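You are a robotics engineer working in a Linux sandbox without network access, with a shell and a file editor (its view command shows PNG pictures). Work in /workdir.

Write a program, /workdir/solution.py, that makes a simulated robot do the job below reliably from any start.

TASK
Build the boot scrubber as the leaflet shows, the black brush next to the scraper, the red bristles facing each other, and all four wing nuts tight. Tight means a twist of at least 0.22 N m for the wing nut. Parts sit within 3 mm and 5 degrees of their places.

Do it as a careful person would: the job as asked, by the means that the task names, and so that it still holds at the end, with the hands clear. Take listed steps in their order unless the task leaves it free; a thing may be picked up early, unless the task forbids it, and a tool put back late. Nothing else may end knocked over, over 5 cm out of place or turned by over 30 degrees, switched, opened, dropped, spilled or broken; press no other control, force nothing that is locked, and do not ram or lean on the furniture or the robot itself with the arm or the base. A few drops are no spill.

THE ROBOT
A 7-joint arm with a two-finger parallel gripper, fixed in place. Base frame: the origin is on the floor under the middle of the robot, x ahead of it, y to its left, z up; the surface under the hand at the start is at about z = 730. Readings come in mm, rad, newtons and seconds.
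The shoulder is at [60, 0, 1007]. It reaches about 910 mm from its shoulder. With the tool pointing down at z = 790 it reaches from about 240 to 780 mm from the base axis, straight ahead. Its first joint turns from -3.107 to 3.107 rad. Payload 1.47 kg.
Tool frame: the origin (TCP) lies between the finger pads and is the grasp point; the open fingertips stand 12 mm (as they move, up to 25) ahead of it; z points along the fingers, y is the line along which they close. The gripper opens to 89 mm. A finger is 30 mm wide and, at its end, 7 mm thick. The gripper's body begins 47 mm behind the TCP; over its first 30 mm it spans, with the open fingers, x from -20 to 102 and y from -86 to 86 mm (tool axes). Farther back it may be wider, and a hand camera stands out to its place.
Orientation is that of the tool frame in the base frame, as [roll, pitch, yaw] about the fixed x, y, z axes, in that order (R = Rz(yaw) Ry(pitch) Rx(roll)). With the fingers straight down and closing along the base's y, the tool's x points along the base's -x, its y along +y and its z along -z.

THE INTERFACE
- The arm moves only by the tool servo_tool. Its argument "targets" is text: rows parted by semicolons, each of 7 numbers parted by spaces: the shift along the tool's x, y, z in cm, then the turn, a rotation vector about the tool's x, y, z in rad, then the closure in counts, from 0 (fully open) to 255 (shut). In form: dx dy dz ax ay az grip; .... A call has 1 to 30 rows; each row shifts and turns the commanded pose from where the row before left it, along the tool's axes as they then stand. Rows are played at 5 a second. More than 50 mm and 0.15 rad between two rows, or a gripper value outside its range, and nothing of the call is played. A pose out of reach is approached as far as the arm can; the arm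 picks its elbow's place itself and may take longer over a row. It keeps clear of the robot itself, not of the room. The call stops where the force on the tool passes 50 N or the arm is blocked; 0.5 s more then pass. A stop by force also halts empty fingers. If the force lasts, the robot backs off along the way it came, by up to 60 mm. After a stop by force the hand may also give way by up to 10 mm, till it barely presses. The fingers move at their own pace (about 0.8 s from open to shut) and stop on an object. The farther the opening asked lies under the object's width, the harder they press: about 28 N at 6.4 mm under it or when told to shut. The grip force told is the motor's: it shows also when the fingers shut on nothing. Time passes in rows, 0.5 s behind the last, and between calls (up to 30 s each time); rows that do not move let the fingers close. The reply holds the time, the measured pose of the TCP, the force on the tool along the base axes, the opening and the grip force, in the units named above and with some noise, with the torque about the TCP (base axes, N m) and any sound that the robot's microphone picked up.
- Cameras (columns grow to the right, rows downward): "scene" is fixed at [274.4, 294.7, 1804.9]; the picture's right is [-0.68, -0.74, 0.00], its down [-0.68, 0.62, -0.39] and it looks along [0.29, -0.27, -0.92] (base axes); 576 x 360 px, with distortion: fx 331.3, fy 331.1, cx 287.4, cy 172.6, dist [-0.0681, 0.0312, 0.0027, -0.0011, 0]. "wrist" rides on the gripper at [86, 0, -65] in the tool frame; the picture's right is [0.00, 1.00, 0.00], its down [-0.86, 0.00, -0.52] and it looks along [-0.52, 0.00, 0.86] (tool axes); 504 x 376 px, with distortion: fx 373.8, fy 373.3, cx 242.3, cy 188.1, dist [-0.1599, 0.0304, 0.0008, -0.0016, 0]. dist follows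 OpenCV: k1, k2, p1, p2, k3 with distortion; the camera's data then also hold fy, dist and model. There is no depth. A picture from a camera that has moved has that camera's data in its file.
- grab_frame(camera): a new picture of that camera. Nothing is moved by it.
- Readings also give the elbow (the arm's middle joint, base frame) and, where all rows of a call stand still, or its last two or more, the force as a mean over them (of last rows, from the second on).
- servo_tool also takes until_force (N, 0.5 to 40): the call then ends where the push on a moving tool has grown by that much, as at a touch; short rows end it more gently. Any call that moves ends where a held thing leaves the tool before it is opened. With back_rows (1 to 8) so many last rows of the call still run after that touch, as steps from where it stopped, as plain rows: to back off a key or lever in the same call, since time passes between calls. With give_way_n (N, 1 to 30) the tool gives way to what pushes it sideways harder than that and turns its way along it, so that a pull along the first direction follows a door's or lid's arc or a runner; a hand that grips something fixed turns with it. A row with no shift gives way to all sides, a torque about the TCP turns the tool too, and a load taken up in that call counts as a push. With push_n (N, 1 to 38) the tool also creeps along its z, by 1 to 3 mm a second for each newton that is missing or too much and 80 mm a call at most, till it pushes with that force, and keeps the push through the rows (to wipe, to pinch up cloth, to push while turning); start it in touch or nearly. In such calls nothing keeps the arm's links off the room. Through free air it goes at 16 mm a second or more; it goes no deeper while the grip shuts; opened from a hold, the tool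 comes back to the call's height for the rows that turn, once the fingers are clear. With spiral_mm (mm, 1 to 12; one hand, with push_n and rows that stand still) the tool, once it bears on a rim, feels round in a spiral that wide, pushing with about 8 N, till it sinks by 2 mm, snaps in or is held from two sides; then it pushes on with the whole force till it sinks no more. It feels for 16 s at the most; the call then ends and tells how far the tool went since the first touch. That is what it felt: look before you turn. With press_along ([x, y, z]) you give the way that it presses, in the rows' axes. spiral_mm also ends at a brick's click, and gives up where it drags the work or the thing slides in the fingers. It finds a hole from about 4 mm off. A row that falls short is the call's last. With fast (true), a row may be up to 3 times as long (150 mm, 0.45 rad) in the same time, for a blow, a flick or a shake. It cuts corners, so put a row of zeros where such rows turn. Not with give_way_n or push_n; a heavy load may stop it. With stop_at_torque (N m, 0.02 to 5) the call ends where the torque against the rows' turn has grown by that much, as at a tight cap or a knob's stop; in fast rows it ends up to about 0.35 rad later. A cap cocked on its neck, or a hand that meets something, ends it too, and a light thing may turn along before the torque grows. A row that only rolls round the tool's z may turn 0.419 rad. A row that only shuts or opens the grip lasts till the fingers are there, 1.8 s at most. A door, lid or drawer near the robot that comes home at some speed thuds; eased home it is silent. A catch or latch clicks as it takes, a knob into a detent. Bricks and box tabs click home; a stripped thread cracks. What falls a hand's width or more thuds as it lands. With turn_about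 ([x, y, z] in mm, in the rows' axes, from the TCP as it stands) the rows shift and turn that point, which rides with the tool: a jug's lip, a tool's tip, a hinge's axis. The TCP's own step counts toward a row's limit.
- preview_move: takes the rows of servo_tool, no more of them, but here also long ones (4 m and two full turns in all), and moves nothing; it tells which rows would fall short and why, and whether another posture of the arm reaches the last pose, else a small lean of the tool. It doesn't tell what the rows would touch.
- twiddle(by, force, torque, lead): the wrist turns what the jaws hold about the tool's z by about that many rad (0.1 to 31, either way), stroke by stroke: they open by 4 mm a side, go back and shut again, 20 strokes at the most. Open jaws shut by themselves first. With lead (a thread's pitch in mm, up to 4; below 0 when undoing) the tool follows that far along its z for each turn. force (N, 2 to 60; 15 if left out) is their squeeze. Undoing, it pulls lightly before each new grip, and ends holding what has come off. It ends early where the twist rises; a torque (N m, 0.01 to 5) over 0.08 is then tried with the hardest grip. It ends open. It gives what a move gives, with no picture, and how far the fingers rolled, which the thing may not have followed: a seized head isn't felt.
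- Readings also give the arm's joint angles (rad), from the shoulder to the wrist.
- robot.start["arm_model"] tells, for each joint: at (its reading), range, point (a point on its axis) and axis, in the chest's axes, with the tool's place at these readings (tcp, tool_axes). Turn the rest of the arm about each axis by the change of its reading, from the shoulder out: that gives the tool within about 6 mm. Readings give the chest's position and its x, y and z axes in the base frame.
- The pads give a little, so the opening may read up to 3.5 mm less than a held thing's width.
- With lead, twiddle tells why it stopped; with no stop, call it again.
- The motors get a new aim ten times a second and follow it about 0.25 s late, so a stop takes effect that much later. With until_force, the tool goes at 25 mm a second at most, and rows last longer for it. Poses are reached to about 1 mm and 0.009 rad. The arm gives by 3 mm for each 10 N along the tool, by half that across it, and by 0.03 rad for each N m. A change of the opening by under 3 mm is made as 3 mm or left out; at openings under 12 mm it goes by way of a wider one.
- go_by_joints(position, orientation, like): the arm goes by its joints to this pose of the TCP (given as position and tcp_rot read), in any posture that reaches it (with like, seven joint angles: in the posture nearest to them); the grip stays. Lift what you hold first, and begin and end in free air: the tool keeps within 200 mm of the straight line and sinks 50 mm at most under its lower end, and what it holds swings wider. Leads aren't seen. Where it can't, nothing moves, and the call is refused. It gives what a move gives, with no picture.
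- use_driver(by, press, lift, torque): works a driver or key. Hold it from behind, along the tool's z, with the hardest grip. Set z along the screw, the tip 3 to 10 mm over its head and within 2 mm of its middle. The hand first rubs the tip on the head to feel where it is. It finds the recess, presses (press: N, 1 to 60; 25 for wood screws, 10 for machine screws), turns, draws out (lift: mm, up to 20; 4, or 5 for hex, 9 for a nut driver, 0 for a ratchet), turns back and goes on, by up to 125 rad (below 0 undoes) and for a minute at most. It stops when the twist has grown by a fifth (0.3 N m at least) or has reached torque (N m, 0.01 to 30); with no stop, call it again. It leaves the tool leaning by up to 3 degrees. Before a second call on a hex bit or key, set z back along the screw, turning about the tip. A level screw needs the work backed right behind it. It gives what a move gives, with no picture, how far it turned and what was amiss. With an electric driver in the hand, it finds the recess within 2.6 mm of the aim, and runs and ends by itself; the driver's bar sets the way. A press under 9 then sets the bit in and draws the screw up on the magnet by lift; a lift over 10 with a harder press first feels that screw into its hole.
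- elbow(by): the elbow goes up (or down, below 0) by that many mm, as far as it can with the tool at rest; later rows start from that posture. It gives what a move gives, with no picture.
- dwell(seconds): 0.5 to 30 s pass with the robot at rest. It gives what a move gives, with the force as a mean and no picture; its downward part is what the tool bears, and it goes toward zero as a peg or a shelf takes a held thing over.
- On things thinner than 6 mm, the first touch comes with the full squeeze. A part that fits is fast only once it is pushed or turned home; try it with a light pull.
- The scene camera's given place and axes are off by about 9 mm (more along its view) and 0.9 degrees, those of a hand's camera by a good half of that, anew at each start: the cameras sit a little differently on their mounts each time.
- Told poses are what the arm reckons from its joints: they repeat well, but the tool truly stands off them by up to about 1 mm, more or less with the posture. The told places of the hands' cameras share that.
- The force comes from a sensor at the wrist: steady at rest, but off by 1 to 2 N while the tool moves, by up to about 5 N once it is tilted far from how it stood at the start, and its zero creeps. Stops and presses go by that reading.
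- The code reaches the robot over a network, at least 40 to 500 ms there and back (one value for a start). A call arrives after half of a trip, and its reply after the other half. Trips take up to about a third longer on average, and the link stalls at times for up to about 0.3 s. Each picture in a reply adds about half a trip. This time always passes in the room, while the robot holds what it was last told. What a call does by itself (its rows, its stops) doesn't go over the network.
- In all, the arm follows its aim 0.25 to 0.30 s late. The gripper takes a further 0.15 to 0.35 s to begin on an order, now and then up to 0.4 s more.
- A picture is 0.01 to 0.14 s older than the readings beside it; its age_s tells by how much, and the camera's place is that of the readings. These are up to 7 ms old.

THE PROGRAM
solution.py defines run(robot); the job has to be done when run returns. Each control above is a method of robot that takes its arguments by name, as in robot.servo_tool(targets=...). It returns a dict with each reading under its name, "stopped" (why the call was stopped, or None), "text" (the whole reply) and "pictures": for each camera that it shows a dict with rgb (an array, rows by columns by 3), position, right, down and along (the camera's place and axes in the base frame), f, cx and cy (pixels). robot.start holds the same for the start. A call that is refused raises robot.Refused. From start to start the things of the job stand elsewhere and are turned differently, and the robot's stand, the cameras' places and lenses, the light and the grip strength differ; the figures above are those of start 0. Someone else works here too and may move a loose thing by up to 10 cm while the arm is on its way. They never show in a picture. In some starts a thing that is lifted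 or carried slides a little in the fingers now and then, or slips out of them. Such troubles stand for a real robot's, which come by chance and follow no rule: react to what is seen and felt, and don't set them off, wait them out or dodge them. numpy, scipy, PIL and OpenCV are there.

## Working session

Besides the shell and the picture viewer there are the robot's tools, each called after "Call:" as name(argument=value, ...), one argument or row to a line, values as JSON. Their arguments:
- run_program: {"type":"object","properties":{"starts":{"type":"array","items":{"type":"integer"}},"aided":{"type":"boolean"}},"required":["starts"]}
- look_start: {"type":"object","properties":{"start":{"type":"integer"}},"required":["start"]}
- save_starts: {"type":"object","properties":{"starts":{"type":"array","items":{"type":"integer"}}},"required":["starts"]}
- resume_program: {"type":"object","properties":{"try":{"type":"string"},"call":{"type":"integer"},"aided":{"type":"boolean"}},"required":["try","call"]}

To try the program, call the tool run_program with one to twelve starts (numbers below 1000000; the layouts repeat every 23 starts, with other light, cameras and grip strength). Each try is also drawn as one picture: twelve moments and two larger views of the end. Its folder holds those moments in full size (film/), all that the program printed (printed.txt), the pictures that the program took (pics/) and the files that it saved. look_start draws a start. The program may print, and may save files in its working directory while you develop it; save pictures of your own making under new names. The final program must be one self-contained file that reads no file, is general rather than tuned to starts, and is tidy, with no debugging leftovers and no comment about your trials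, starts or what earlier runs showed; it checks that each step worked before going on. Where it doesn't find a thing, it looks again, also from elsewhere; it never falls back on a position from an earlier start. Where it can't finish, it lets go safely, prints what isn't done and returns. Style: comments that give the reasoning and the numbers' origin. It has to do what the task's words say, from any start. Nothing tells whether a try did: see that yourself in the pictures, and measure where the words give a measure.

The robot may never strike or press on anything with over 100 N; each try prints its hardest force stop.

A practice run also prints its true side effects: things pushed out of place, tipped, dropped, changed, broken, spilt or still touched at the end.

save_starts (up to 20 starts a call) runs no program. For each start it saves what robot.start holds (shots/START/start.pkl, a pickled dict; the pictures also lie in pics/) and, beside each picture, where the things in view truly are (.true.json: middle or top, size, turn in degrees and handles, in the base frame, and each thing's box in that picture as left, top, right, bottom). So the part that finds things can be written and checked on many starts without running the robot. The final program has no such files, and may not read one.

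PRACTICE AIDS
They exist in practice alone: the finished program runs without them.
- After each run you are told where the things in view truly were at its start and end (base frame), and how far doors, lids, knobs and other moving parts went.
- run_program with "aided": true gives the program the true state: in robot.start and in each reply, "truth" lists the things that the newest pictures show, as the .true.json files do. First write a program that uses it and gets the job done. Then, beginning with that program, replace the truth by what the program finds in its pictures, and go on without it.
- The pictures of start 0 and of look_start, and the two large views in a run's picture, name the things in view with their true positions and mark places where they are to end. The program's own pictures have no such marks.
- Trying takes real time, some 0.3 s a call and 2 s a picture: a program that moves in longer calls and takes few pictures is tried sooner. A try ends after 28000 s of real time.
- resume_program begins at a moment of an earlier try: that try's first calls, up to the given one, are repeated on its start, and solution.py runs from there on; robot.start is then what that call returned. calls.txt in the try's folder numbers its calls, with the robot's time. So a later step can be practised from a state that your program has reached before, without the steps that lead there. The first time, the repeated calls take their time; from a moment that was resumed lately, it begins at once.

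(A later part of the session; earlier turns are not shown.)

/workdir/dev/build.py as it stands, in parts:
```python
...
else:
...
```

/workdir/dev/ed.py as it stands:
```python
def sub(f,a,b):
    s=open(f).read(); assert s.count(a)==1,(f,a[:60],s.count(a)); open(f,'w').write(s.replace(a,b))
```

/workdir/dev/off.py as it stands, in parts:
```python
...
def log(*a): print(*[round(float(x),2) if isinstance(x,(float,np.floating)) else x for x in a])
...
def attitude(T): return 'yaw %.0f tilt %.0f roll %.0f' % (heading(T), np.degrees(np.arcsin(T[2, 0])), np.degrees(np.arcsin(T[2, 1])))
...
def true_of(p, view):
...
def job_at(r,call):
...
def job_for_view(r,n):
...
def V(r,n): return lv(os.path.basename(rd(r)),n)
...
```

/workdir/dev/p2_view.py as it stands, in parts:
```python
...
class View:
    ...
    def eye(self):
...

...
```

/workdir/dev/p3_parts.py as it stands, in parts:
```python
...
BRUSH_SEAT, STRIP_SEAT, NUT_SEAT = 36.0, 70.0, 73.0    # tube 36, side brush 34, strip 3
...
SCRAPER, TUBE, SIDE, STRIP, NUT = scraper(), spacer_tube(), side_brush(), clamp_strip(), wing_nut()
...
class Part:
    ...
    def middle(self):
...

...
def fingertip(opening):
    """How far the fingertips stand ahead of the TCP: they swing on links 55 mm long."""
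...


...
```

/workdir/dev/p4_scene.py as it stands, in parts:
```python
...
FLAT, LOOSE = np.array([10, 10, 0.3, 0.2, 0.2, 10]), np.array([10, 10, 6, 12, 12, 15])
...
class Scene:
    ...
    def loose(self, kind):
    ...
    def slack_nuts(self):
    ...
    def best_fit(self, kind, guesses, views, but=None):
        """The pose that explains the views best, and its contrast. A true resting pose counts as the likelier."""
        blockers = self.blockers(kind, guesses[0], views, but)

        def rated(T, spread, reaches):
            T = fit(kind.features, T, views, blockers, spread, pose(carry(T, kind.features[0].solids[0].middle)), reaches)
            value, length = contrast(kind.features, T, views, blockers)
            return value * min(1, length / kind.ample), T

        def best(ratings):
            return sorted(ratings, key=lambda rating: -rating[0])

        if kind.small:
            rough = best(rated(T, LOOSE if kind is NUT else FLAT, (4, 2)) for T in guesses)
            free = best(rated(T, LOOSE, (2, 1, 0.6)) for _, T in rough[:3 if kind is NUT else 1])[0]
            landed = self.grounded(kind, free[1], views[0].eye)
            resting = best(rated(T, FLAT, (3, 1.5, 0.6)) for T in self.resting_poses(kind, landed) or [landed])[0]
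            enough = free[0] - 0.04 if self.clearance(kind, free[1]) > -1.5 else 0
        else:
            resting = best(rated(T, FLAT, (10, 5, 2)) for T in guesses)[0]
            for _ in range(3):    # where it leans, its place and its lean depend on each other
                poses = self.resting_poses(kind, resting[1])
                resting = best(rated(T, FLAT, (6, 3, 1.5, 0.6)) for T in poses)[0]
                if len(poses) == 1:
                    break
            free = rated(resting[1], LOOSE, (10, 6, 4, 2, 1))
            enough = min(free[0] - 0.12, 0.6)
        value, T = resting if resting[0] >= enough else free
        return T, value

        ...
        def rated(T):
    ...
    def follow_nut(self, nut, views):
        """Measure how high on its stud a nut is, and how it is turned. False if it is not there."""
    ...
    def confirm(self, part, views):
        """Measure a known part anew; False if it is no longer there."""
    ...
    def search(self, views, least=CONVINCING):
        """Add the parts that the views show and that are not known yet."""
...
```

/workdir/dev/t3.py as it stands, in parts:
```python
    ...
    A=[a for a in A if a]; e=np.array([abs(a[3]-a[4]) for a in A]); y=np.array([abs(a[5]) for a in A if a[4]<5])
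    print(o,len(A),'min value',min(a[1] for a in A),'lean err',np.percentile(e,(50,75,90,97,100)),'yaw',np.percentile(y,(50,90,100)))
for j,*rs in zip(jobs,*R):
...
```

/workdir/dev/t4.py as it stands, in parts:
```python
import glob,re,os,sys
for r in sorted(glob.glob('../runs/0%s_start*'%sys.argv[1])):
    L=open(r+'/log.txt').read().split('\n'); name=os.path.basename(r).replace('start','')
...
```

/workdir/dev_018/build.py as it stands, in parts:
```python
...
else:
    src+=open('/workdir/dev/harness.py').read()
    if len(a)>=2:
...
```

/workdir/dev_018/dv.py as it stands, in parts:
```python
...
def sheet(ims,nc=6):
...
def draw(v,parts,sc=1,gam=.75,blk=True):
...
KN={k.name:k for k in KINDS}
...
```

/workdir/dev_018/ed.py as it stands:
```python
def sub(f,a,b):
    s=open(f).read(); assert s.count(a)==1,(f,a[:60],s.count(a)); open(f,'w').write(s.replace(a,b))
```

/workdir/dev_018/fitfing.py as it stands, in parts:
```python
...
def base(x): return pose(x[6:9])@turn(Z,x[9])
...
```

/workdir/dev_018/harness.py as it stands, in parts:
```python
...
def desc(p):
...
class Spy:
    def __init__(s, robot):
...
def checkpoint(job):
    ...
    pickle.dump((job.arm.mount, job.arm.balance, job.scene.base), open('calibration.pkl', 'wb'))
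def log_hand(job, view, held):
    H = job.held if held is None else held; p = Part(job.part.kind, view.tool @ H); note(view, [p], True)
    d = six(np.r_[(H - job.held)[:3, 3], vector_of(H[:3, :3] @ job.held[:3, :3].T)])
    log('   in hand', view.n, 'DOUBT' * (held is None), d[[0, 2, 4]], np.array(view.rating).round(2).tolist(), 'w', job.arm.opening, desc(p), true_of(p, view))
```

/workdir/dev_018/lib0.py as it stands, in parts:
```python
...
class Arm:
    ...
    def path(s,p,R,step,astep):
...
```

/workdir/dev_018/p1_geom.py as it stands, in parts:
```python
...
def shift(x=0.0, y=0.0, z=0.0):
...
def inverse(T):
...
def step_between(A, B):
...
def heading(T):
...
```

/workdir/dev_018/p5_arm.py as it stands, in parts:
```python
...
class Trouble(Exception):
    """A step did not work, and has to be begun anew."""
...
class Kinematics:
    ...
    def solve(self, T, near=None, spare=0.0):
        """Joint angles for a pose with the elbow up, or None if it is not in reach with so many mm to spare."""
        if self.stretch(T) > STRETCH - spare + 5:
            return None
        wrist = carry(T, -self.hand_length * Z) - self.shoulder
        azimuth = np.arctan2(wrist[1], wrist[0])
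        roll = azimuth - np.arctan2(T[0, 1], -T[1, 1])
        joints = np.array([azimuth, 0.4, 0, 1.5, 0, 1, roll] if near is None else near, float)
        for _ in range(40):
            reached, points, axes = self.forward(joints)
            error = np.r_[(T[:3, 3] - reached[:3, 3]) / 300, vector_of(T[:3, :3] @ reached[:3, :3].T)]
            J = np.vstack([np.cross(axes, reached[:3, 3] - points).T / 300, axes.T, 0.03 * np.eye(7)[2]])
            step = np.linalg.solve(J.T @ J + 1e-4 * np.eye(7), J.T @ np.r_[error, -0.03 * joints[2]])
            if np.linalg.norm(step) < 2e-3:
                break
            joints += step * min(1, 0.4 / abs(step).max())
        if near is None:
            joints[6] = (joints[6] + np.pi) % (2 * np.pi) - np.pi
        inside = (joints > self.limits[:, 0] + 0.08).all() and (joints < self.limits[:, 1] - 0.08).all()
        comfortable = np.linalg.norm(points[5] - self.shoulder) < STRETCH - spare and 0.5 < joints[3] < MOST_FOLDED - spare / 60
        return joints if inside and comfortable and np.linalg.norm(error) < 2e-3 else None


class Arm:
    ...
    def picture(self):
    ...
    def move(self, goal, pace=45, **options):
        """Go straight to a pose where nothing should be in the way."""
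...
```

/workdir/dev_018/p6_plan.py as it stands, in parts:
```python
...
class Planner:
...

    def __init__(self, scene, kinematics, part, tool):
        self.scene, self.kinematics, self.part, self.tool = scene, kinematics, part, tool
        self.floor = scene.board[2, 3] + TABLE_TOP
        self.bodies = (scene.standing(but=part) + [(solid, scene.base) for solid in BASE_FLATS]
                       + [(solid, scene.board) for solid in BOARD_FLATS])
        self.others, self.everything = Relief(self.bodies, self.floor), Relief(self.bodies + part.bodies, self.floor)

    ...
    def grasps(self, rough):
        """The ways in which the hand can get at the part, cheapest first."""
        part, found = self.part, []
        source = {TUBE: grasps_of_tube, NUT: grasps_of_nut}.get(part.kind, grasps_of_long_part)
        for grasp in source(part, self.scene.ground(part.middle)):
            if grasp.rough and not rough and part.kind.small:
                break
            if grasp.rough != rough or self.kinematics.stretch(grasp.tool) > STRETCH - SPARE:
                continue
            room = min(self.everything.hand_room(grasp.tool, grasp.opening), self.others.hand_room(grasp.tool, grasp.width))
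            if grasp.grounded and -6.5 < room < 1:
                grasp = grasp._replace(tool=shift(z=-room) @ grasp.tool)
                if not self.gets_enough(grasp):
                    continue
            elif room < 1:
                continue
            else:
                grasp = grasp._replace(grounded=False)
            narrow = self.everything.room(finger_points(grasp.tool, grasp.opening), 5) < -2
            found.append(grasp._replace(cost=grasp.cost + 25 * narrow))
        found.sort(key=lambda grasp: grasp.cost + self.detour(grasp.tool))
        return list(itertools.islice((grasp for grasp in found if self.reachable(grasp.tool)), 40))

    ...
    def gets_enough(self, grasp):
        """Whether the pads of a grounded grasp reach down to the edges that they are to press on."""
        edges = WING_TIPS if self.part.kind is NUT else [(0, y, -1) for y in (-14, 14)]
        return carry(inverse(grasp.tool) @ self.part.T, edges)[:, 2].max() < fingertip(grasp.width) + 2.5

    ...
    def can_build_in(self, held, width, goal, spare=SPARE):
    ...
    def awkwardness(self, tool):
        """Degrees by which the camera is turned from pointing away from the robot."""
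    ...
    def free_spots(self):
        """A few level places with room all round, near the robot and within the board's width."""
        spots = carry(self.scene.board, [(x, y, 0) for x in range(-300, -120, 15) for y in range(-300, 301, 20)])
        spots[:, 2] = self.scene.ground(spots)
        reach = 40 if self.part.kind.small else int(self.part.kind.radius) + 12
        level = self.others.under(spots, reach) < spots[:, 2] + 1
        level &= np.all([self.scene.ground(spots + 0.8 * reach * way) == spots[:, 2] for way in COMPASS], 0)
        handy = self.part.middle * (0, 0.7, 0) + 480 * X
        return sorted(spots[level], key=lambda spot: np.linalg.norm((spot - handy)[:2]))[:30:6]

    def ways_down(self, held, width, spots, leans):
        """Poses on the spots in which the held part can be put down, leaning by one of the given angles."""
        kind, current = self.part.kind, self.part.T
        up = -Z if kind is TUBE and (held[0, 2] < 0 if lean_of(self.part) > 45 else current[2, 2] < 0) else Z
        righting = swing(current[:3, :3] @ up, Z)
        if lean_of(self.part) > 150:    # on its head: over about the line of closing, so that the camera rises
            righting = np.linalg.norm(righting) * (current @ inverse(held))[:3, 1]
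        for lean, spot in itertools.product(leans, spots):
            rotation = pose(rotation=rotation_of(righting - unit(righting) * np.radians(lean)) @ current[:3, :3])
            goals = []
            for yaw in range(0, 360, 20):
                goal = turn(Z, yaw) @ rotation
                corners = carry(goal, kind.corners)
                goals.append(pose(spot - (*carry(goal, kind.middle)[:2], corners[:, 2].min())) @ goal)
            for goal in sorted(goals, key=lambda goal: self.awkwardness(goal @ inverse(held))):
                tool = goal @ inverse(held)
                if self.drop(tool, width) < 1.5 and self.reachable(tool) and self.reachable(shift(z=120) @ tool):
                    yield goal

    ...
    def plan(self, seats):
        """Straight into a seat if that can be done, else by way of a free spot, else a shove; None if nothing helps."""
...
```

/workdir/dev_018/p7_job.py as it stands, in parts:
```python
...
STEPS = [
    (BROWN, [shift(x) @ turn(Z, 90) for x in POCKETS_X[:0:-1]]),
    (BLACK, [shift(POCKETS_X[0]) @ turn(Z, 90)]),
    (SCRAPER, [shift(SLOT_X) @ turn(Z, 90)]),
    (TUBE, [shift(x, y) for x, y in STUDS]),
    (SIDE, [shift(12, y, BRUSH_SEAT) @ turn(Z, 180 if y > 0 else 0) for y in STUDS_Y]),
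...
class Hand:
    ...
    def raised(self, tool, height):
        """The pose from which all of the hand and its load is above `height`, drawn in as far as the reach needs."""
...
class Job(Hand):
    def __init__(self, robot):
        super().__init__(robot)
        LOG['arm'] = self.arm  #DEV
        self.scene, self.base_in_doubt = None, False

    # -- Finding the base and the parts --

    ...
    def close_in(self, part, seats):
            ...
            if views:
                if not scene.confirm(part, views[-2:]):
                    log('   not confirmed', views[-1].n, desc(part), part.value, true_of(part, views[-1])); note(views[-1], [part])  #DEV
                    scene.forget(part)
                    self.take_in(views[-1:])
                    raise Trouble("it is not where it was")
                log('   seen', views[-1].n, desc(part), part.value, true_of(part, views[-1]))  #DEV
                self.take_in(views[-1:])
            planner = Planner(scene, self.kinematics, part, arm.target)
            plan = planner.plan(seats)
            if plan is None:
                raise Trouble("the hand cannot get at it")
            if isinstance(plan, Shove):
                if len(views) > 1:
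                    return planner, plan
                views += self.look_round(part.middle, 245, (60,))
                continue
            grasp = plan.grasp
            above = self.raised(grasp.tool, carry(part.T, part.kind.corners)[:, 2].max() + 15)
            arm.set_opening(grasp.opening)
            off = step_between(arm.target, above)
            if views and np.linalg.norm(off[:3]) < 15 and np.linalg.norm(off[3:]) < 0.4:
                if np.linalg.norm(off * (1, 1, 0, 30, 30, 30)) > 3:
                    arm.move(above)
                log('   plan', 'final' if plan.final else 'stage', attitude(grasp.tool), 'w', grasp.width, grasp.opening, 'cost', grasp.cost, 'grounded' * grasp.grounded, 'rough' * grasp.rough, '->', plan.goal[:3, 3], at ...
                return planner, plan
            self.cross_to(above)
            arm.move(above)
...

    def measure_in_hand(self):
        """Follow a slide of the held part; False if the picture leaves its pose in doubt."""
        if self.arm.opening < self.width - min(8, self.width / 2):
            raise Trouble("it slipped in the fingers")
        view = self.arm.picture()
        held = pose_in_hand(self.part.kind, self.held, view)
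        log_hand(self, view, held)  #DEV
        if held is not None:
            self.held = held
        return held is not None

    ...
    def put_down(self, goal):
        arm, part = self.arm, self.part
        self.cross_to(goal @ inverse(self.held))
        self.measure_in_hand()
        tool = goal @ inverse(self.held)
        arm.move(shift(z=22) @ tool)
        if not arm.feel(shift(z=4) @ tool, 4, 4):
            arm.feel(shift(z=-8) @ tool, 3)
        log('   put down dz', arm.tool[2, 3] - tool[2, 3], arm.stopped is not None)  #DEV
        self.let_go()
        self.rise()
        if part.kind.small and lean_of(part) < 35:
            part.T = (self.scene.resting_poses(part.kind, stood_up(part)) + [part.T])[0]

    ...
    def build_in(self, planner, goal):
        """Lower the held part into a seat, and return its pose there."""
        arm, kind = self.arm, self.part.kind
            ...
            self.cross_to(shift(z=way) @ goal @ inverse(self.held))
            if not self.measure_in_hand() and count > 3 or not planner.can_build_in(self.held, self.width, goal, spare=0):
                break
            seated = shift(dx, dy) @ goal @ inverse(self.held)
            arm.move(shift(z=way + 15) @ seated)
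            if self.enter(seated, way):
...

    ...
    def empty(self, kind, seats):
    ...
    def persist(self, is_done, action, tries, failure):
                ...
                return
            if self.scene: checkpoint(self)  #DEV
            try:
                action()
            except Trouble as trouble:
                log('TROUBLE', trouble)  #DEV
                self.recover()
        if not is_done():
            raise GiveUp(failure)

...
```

```bash
cd /workdir/dev; python3 - <<'E'
from ed import sub
# j7 margin in plans
sub('p5_arm.py','''        inside = (joints > self.limits[:, 0] + 0.08).all() and (joints < self.limits[:, 1] - 0.08).all()
''','''        margin = 0.08 + 0.06 * spare * np.eye(7)[6]    # rising from a pose turns the last joint by up to 0.2 rad
        inside = (joints > self.limits[:, 0] + margin).all() and (joints < self.limits[:, 1] - margin).all()
''')
# failed grasps
sub('p6_plan.py','''    def __init__(self, scene, kinematics, part, tool):
        self.scene, self.kinematics, self.part, self.tool = scene, kinematics, part, tool
''','''    def __init__(self, scene, kinematics, part, tool, failed=()):
        """`tool` is where the hand is now, and `failed` are its poses in the grasps that came to nothing."""
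        self.scene, self.kinematics, self.part, self.tool, self.failed = scene, kinematics, part, tool, failed
''')
sub('p6_plan.py','''            found.append(grasp._replace(cost=grasp.cost + 25 * narrow))
''','''            failures = sum(np.linalg.norm(step_between(T, grasp.tool) / (8, 8, 8, 0.15, 0.15, 0.15)) < 1 for T in self.failed)
            if failures < 2:
                found.append(grasp._replace(cost=grasp.cost + 25 * narrow + 20 * failures))
''')
sub('p6_plan.py','''[(0, y, -1) for y in (-14, 14)]''','''[(0, y, 0.8) for y in (-14, 14)]''')
sub('p6_plan.py','''< fingertip(grasp.width) + 2.5''','''< fingertip(grasp.width) + 0.7''')
sub('p6_plan.py','''            for goal in sorted(goals, key=lambda goal: self.awkwardness(goal @ inverse(held))):
''','''            # A side brush only goes in one way round, so it is laid crosswise, to be taken from either end.
            for goal in sorted(goals, key=lambda goal: abs(self.awkwardness(goal @ inverse(held)) - 90 * (kind is SIDE))):
''')
sub('p6_plan.py','''        handy = self.part.middle''','''        for kind in filter(self.scene.missing, self.scene.last_seen):    # what is lost from sight may still lie there
            level &= np.linalg.norm(spots - self.scene.last_seen[kind], axis=1) > reach + kind.radius
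        handy = self.part.middle''')
sub('p7_job.py','''        self.scene, self.base_in_doubt = None, False
''','''        self.scene, self.base_in_doubt = None, False
        self.intended, self.failed = [], []    # the tool's pose in the grasp that is under way, and in those that went wrong
''')
sub('p7_job.py','''            planner = Planner(scene, self.kinematics, part, arm.target)
''','''            planner = Planner(scene, self.kinematics, part, arm.target, self.failed)
''')
sub('p7_job.py','''            grasp = plan.grasp
            above''','''            grasp = plan.grasp
            self.intended = [grasp.tool]
            above''')
sub('p7_job.py','''            if self.scene: checkpoint(self)  #DEV
            try:
''','''            if self.scene: checkpoint(self)  #DEV
            self.intended = []
            try:
''')
sub('p7_job.py','''                log('TROUBLE', trouble)  #DEV
''','''                log('TROUBLE', trouble)  #DEV
                self.failed += self.intended
''')
# slips
sub('p7_job.py','''        if self.arm.opening < self.width - min(8, self.width / 2):
            raise Trouble("it slipped in the fingers")
        view = self.arm.picture()
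''','''        if self.arm.opening < 1.5:
            raise Trouble("it has slipped out")
        if self.has_turned():
            return False
        view = self.arm.picture()
''')
sub('p7_job.py','''    def measure_in_hand(self):
''','''    def has_turned(self):
        """Whether the held part has gone into the fingers another way, so that they have closed further."""
        return self.arm.opening < self.width - min(4, self.width / 2)

    def measure_in_hand(self):
''')
sub('p7_job.py','''        self.measure_in_hand()
        tool = goal @ inverse(self.held)
        arm.move(shift(z=22) @ tool)
''','''        leeway = 22 if self.measure_in_hand() else 22 + part.kind.radius / 2    # it may hang lower than it did
        tool = goal @ inverse(self.held)
        arm.move(self.raised(shift(z=leeway) @ tool, 0))
''')
sub('p7_job.py','''            if not self.measure_in_hand() and count > 3 or not planner.can_build_in(self.held, self.width, goal, spare=0):
                break
''','''            in_doubt = not self.measure_in_hand() and (count > 3 or self.has_turned())
            if in_doubt or not planner.can_build_in(self.held, self.width, goal, spare=0):
                break
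''')
sub('harness.py',"def log_hand(job, view, held):","def log_hand(job, view, held):")
E
sed -i 's/^def V(r,n).*/def V(r,n): return lv(os.path.basename(rd(r)),n)/' off.py
cat > t2.py <<'E'
from off import *
for r,c,kind,k in (('018_8',384,SIDE,4),('018_8',369,SIDE,4),('018_7',403,NUT,6)):
    job=job_at(r,c); S=job.scene; K=job.kinematics
    for p in S.loose(kind):
        seats=job.empty(kind,STEPS[k][1]); pl=Planner(S,K,p,job.arm.target).plan(seats)
        g=pl.grasp; print(desc(p),attitude(g.tool),g.tool[:3,3],g.cost,g.grounded,g.rough,pl.final, K.solve(g.tool),heading(pl.goal))
job=job_for_view('018_8',65); S=job.scene; p=min(S.loose(SIDE),key=lambda p:p.middle[1]); v=V('018_8',65); print(S.confirm(p,[v]),desc(p),true_of(p,v))
job=job_for_view('018_2',95); S=job.scene
nut=S.slack_nuts()[0]; views=[]
for n in (95,96,97):
    views.append(V('018_2',n)); print(S.follow_nut(nut,views),desc(nut),nut.T[2,3]-S.base[2,3]-NUT_SEAT)
E
python3 t2.py; python3 lg.py 018_4 830 892 | cut -c1-170
```

```text
side brush [372.5 341.1 747.6] yaw -138 tilt 0 xz 0 v [0.59 0.95] yaw 42 tilt -0 roll -0 [372.53 341.08 762.57] 0.0 False False False [0.83 0.34 0.   2.27 0.   0.53 0.1 ] 121.66936482584303
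side brush [697.4 487.2 758.8] yaw -180 tilt 0 xz 0 v 0.99 yaw 0 tilt 30 roll 0 [676.03 487.24 778.65] 37.2 False False False [ 0.74  1.15 -0.    0.94 -0.54  0.72  1.09] 140.1157486495717
wing nut [ 461.  -232.1  738.5] yaw 150 tilt 91 xz 0 v [0.89 0.89] yaw -130 tilt 0 roll 0 [ 457.59 -235.    755.88] 80.0 False False False [-0.53  0.35 -0.    2.28 -0.    0.51  1.73] -109.76280901623261
wing nut [ 466.  -291.7  738.5] yaw -154 tilt 94 xz -2 v 0.83 yaw -154 tilt 0 roll 0 [ 458.9  -295.5   755.86] 108.0 False True False [-0.64  0.44 -0.    2.14 -0.    0.57  2.05] -13.880417475789248
True side brush [662.  396.8 758.7] yaw 169 tilt 0 xz 0 v [0.73 0.73] | true [659.0, 398.0, 758.0] yaw -101.0 tilt 0
True wing nut [754.8 -49.9 835.4] yaw 143 tilt 0 xz 0 v 0.95 3.624229188293498
True wing nut [754.8 -49.9 834.4] yaw 143 tilt 0 xz 0 v 0.95 2.707738606870521
True wing nut [754.8 -49.9 833.4] yaw 143 tilt 0 xz 0 v 0.97 1.6677273442431897
831.7 seen 68 nut [489.2 -376.8 741.1] y-97 t73 xz -2 [0.83 0.73] | [488 -377 741] y82 t71
831.7 plan stage y-7 t0 r0 w 39.57 51.57 cost 30 grounded -> [447.5 -287.6 732.7] y-27 t58 r1
839.6 grip 38.7 off [0.6 0.1 -1.7] f [0.4 -0.6 3.1]
842.5 swing refused [438 -282.5 1028.6] y-27 t58 r1 [-0.68 0.37 -0.04 1.39 0.02 1.38 -0.59] [-1.01 -0.28 0 2.62 -1.27 -0.46 0.93]
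846.5 swing refused [438 -282.5 1028.6] y-27 t58 r1 [-0.78 -0.07 -0.13 2.21 -0.84 0.16 0.41] [-1.01 -0.28 0 2.62 -1.27 -0.46 0.93]
846.5 TROUBLE no clear way was found
851.2 in hand 69 [-0.9 -0.1 0] [0.71 134] w 38.7 nut [449.9 -328.7 873.1] y-153 t15 xz 10 | [448 -329 873] y26 t14
857.6 put down dz -0.45 True
861 fetch nut [447.6 -226.5 743.3] y-48 t24 xz 23 call 403
866.3 seen 70 nut [448.2 -227.3 741] y133 t0 [0.79 0.79] | [447 -228 740] y133 t0
870.6 seen 71 nut [448.4 -227.5 740.8] y-47 t0 [0.83 0.89] | [447 -228 740] y133 t0
870.6 plan final y-47 t0 r0 w 3 18 cost 0 -> [618.7 -200.5 828.6] y-15 t0 r0
875.6 grip 3.6 off [0.3 -0.3 -0.5] f [0.5 -0.1 0.5]
877.5 SOUND ['heard: thud']
879.1 TROUBLE a move was stopped (the held thing left the tool)
880.2 astray [-3 -7.1 2.7] [0.7 0 0.4] 1 {} False
881.7 astray [-2.9 -7.1 2.7] [0.7 0 0.4] 1 {} False
881.7 fetch nut [498.8 -460.3 749.5] y128 t84 xz 17 call 415
883.6 seen 72 nut [499 -459.8 749.6] y128 t89 xz 9 [0.93 0.93] | [497 -460 749] y128 t88
890.7 seen 73 nut [499 -459.8 749] y128 t88 xz 17 [0.91 0.88] | [497 -460 749] y128 t88
890.7 plan stage y38 t0 r0 w 37.83 49.83 cost 30 grounded -> [447.3 -269.7 732.7] y20 t73 r0
```

```bash
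cd /workdir/dev; cat > t2.py <<'E'
from off import *
job=job_for_view('018_8',65); S=job.scene; p=min(S.loose(SIDE),key=lambda p:p.middle[1]); v=V('018_8',65); print(desc(p)); a=draw(v,[p],1.2); print(S.confirm(p,[v]),desc(p),true_of(p,v))
sheet([a,draw(v,[p],1.2)],2)
E
python3 t2.py; grep -h "seen.*side" ../runs/01[68]*/log.txt | sed 's/  */ /g; s/side brush//' | cut -c1-130 | head -40
```

```text
side brush [659.1 397.9 758.9] yaw 170 tilt 0 xz -0 v 0.95
True side brush [662.  396.8 758.7] yaw 169 tilt 0 xz 0 v [0.73 0.73] | true [659.0, 398.0, 758.0] yaw -101.0 tilt 0
 358.4 seen 42  [698.6 197.4 758.1] yaw 180 tilt 0 xz -0 0.75 | true [698.0, 196.0, 758.0] yaw -90.0 tilt 0
 388.9 seen 44  [707.7 314.3 758.2] yaw 173 tilt 0 xz -0 0.69 | true [707.0, 313.0, 758.0] yaw -97.0 tilt 0
 328.9 seen 40  [700. 194.5 758.8] yaw -180 tilt 0 xz -0 0.72 | true [698.0, 196.0, 758.0] yaw -90.0 tilt 0
 359.2 seen 42  [700.3 286.7 758.7] yaw -180 tilt 0 xz -0 0.72 | true [698.0, 288.0, 758.0] yaw -90.0 tilt 0
 484.9 seen 46  [700.1 244.3 758.6] yaw -180 tilt 0 xz -0 0.78 | true [698.0, 246.0, 758.0] yaw -90.0 tilt 0
 522.4 seen 48  [699.1 336.4 758.8] yaw 180 tilt 0 xz -0 0.77 | true [698.0, 338.0, 758.0] yaw -90.0 tilt 0
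 311.4 seen 39  [700.5 194.7 759.1] yaw -180 tilt 0 xz -0 [0.78, 0.93] | true [698.0, 196.0, 758.0] yaw -90.0 tilt 0
 338.1 seen 41  [720.4 304.8 759. ] yaw 2 tilt 0 xz -0 [0.56, 0.91] | true [718.0, 304.0, 758.0] yaw 90.0 tilt 0
 342.4 seen 42  [720.3 303.7 759.2] yaw -0 tilt 0 xz 0 [0.92, 0.95] | true [718.0, 304.0, 758.0] yaw 90.0 tilt 0
 435.8 seen 49  [698.3 196.4 759. ] yaw -180 tilt 0 xz -0 [0.88, 0.88] | true [698.0, 196.0, 758.0] yaw -90.0 tilt 0
 468.0 seen 51  [698.1 288.1 759. ] yaw -180 tilt 0 xz -0 [0.85, 0.85] | true [698.0, 288.0, 758.0] yaw -90.0 tilt 0
 306.3 seen 37  [697.8 196.8 758.6] yaw 180 tilt 0 xz -0 [0.73, 0.87] | true [698.0, 196.0, 758.0] yaw -90.0 tilt 0
 337.9 seen 39  [719.1 301.2 758.8] yaw -23 tilt 0 xz 0 [0.7, 0.84] | true [719.0, 300.0, 758.0] yaw 68.0 tilt 0
 286.3 seen 39  [696.4 195.8 758.3] yaw -180 tilt 0 xz 0 [0.73, 0.87] | true [698.0, 196.0, 758.0] yaw -90.0 tilt 0
 312.8 seen 41  [696.1 287.9 758.2] yaw -180 tilt 0 xz 0 [0.68, 0.84] | true [698.0, 288.0, 758.0] yaw -90.0 tilt 0
 419.5 seen 52  [699.9 296.1 758.6] yaw -180 tilt 0 xz -0 [0.78, 0.93] | true [698.0, 295.0, 758.0] yaw -90.0 tilt 0
 449.9 seen 54  [698.2 387.9 758.6] yaw -180 tilt 0 xz 0 [0.76, 0.86] | true [698.0, 387.0, 758.0] yaw -90.0 tilt 0
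 439.3 seen 45  [700.1 145.7 758.9] yaw -180 tilt 0 xz -0 [0.75, 0.89] | true [698.0, 146.0, 758.0] yaw -90.0 tilt 0
 472.3 seen 47  [699.7 237.9 758.9] yaw -180 tilt 0 xz 0 [0.77, 0.92] | true [698.0, 238.0, 758.0] yaw -90.0 tilt 0
 364.1 seen 43  [698.8 297.3 758.7] yaw -180 tilt 0 xz -0 [0.71, 0.89] | true [698.0, 296.0, 758.0] yaw -90.0 tilt 0
 395.6 seen 45  [697.8 388.8 758.8] yaw -180 tilt 0 xz -0 [0.61, 0.83] | true [698.0, 388.0, 758.0] yaw -90.0 tilt 0
 501.8 seen 65  [661.5 397.3 759.8] yaw 170 tilt 6 xz -4 [0.72, 0.88] | true [659.0, 398.0, 758.0] yaw -101.0 tilt 0
 596.7 seen 77  [697.5 486.8 758.8] yaw -178 tilt 0 xz -0 [0.59, 0.95] | true [698.0, 487.0, 758.0] yaw -90.0 tilt 0
 625.6 seen 80  [373.3 340.8 748. ] yaw -138 tilt 0 xz -0 [0.96, 0.98] | true [373.0, 340.0, 747.0] yaw -48.0 tilt 0
 631.4 seen 82  [373.9 340.1 748. ] yaw -138 tilt 0 xz 0 [0.94, 0.92] | true [373.0, 340.0, 747.0] yaw -48.0 tilt 0
 639.2 seen 84  [373. 340.9 748. ] yaw -138 tilt 0 xz 0 [0.95, 0.97] | true [373.0, 340.0, 747.0] yaw -48.0 tilt 0
 641.1 seen 85  [373.7 340.9 747.9] yaw -138 tilt 0 xz 0 [0.9, 0.97] | true [373.0, 340.0, 747.0] yaw -48.0 tilt 0
 650.5 seen 87  [373.1 341. 748.1] yaw -138 tilt 0 xz 0 [0.97, 0.99] | true [373.0, 340.0, 747.0] yaw -48.0 tilt 0
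 656.5 seen 89  [374.2 339.9 747.9] yaw -138 tilt 0 xz 0 [0.9, 0.89] | true [373.0, 340.0, 747.0] yaw -48.0 tilt 0
 664.2 seen 91  [372.9 340.9 748. ] yaw -138 tilt 0 xz 0 [0.94, 0.96] | true [373.0, 340.0, 747.0] yaw -48.0 tilt 0
 666.1 seen 92  [373.1 341.1 747.9] yaw -138 tilt 0 xz 0 [0.9, 0.97] | true [373.0, 340.0, 747.0] yaw -48.0 tilt 0
 675.3 seen 94  [372.9 341. 748. ] yaw -138 tilt 0 xz 0 [0.96, 0.98] | true [373.0, 340.0, 747.0] yaw -48.0 tilt 0
 681.3 seen 96  [373.7 340.2 748. ] yaw -138 tilt 0 xz -0 [0.94, 0.94] | true [373.0, 340.0, 747.0] yaw -48.0 tilt 0
 689.1 seen 98  [373.2 340.9 748.1] yaw -138 tilt 0 xz 0 [0.94, 0.97] | true [373.0, 340.0, 747.0] yaw -48.0 tilt 0
 691.0 seen 99  [373.1 340.8 748. ] yaw -138 tilt 0 xz 0 [0.89, 0.97] | true [373.0, 340.0, 747.0] yaw -48.0 tilt 0
 700.1 seen 101  [373. 341.1 748. ] yaw -138 tilt 0 xz 0 [0.96, 0.99] | true [373.0, 340.0, 747.0] yaw -48.0 tilt 0
 706.0 seen 103  [374.2 340.1 748. ] yaw -138 tilt 0 xz 0 [0.93, 0.93] | true [373.0, 340.0, 747.0] yaw -48.0 tilt 0
 713.9 seen 105  [373. 341. 748.] yaw -138 tilt 0 xz 0 [0.95, 0.97] | true [373.0, 340.0, 747.0] yaw -48.0 tilt 0
 715.8 seen 106  [373.4 341.2 748. ] yaw -138 tilt 0 xz 0 [0.9, 0.97] | true [373.0, 340.0, 747.0] yaw -48.0 tilt 0
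```

View /workdir/pics/t.png

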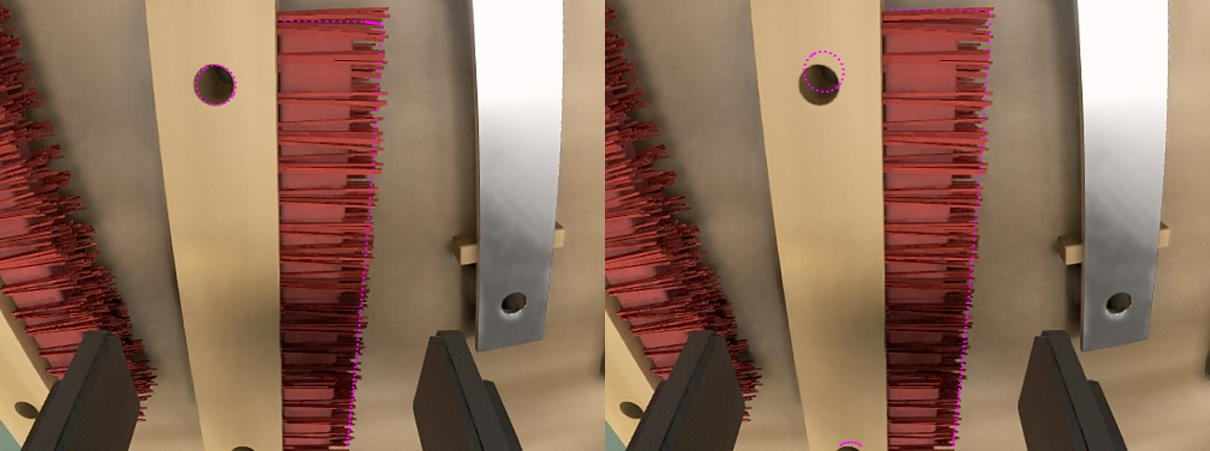

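```bash
cd /workdir/dev; python3 - <<'E'
from ed import sub
sub('p4_scene.py','''            resting = best(rated(T, FLAT, (10, 5, 2)) for T in guesses)[0]
''','''            # Stray bristles can draw a wide search off a guess that was good, so a narrow one is made as well.
            resting = best(rated(T, FLAT, reaches) for T in guesses for reaches in ((10, 5, 2), (2, 1)))[0]
''')
sub('p4_scene.py','''                resting = best(rated(T, FLAT, (6, 3, 1.5, 0.6)) for T in poses)[0]
''','''                resting = best(rated(T, FLAT, reaches) for T in poses for reaches in ((6, 3, 1.5, 0.6), (1.5, 0.6)))[0]
''')
E
cat > t6.py <<'E'
"""re-run the confirm of long parts on logged views; error against truth minus the run's mean offset"""
from off import *
from multiprocessing import Pool
def one(a):
    r,ns,name=a; kind=KN[name]
    job=job_for_view(r,ns[0]); S=job.scene; vs=[V(r,n) for n in ns]; v=vs[-1]
    ts=[t for t in v.truth if name in t['name']]
    ps=S.loose(kind)
    if not ps or not ts: return None
    p=min(ps,key=lambda p: np.linalg.norm((p.middle-v.tool[:3,3])[:2]))
    for k in range(len(vs)): ok=S.confirm(p,vs[max(0,k-1):k+1])
    t=min(ts,key=lambda t: np.linalg.norm(t['centre']-p.middle))
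    lean=np.degrees(np.arccos(np.clip(p.T[2,2],-1,1)))
    return ok,p.value[0],(p.middle-t['centre']),lean-t['tilt'],(heading(p.T)-t['yaw']+45)%90-45
jobs=[]
for r in sorted(glob.glob('../runs/0%s_start*'%sys.argv[1])):
    name=os.path.basename(r).replace('start',''); ns=[]
    for l in open(r+'/log.txt'):
        if 'fetch' in l: ns=[]
        if (m:=re.search(r'seen (\d+) (\D+) \[',l)) and 'nut' not in l and 'tube' not in l: ns.append(int(m[1])); kind=m[2]
        if ' plan ' in l and ns: jobs.append((name,ns,kind))
with Pool(2) as P: R=P.map(one,jobs)
off={r:np.median([a[2] for j,a in zip(jobs,R) if a and j[0]==r],0) for r in {j[0] for j in jobs}}
for k in KN:
    A=[(j,a) for j,a in zip(jobs,R) if a and j[2]==k]
    if not A: continue
    e=np.array([np.linalg.norm((a[2]-off[j[0]])[:2]) for j,a in A])
    print(k,len(A),'min value',min(a[1] for j,a in A),'xy',np.percentile(e,(50,90,100)),'lean',max(abs(a[3]) for j,a in A).round(1),'yaw',np.percentile([abs(a[4]) for j,a in A],(50,90,100)))
    for (j,a),x in zip(A,e):
        if x>2.5 or abs(a[3])>3 or abs(a[4])>2.5 or not a[0]: print('    ',j[:2],a[0],a[1],(a[2]-off[j[0]]).round(1),round(a[3]),round(a[4],1))
E
time OMP_NUM_THREADS=1 python3 t6.py '1[678]'
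```

```text
side brush 22 min value 0.75 xy [0.75 1.21 1.44] lean 0.2 yaw [0.06 0.43 1.54]
brown sole brush 24 min value 0.65 xy [0.63 1.43 1.85] lean 0.1 yaw [0.27 1.03 1.35]
black sole brush 27 min value 0.88 xy [0.35 0.92 4.69] lean 0.3 yaw [0.15 0.36 0.65]
     ('016_9', [18]) True 0.89 [ 4.7 -0.1  0.1] 0 -0.2
clamp strip 20 min value 0.72 xy [0.46 0.92 1.41] lean 0.4 yaw [0.07 0.13 0.14]
scraper 11 min value 0.88 xy [0.2  0.4  0.63] lean 0.0 yaw [0.06 0.12 0.15]
real	0m18.620s
user	0m33.874s
sys	0m0.347s
```

```bash
cd /workdir/dev; python3 build.py dev
```

```text
2044 lines
```

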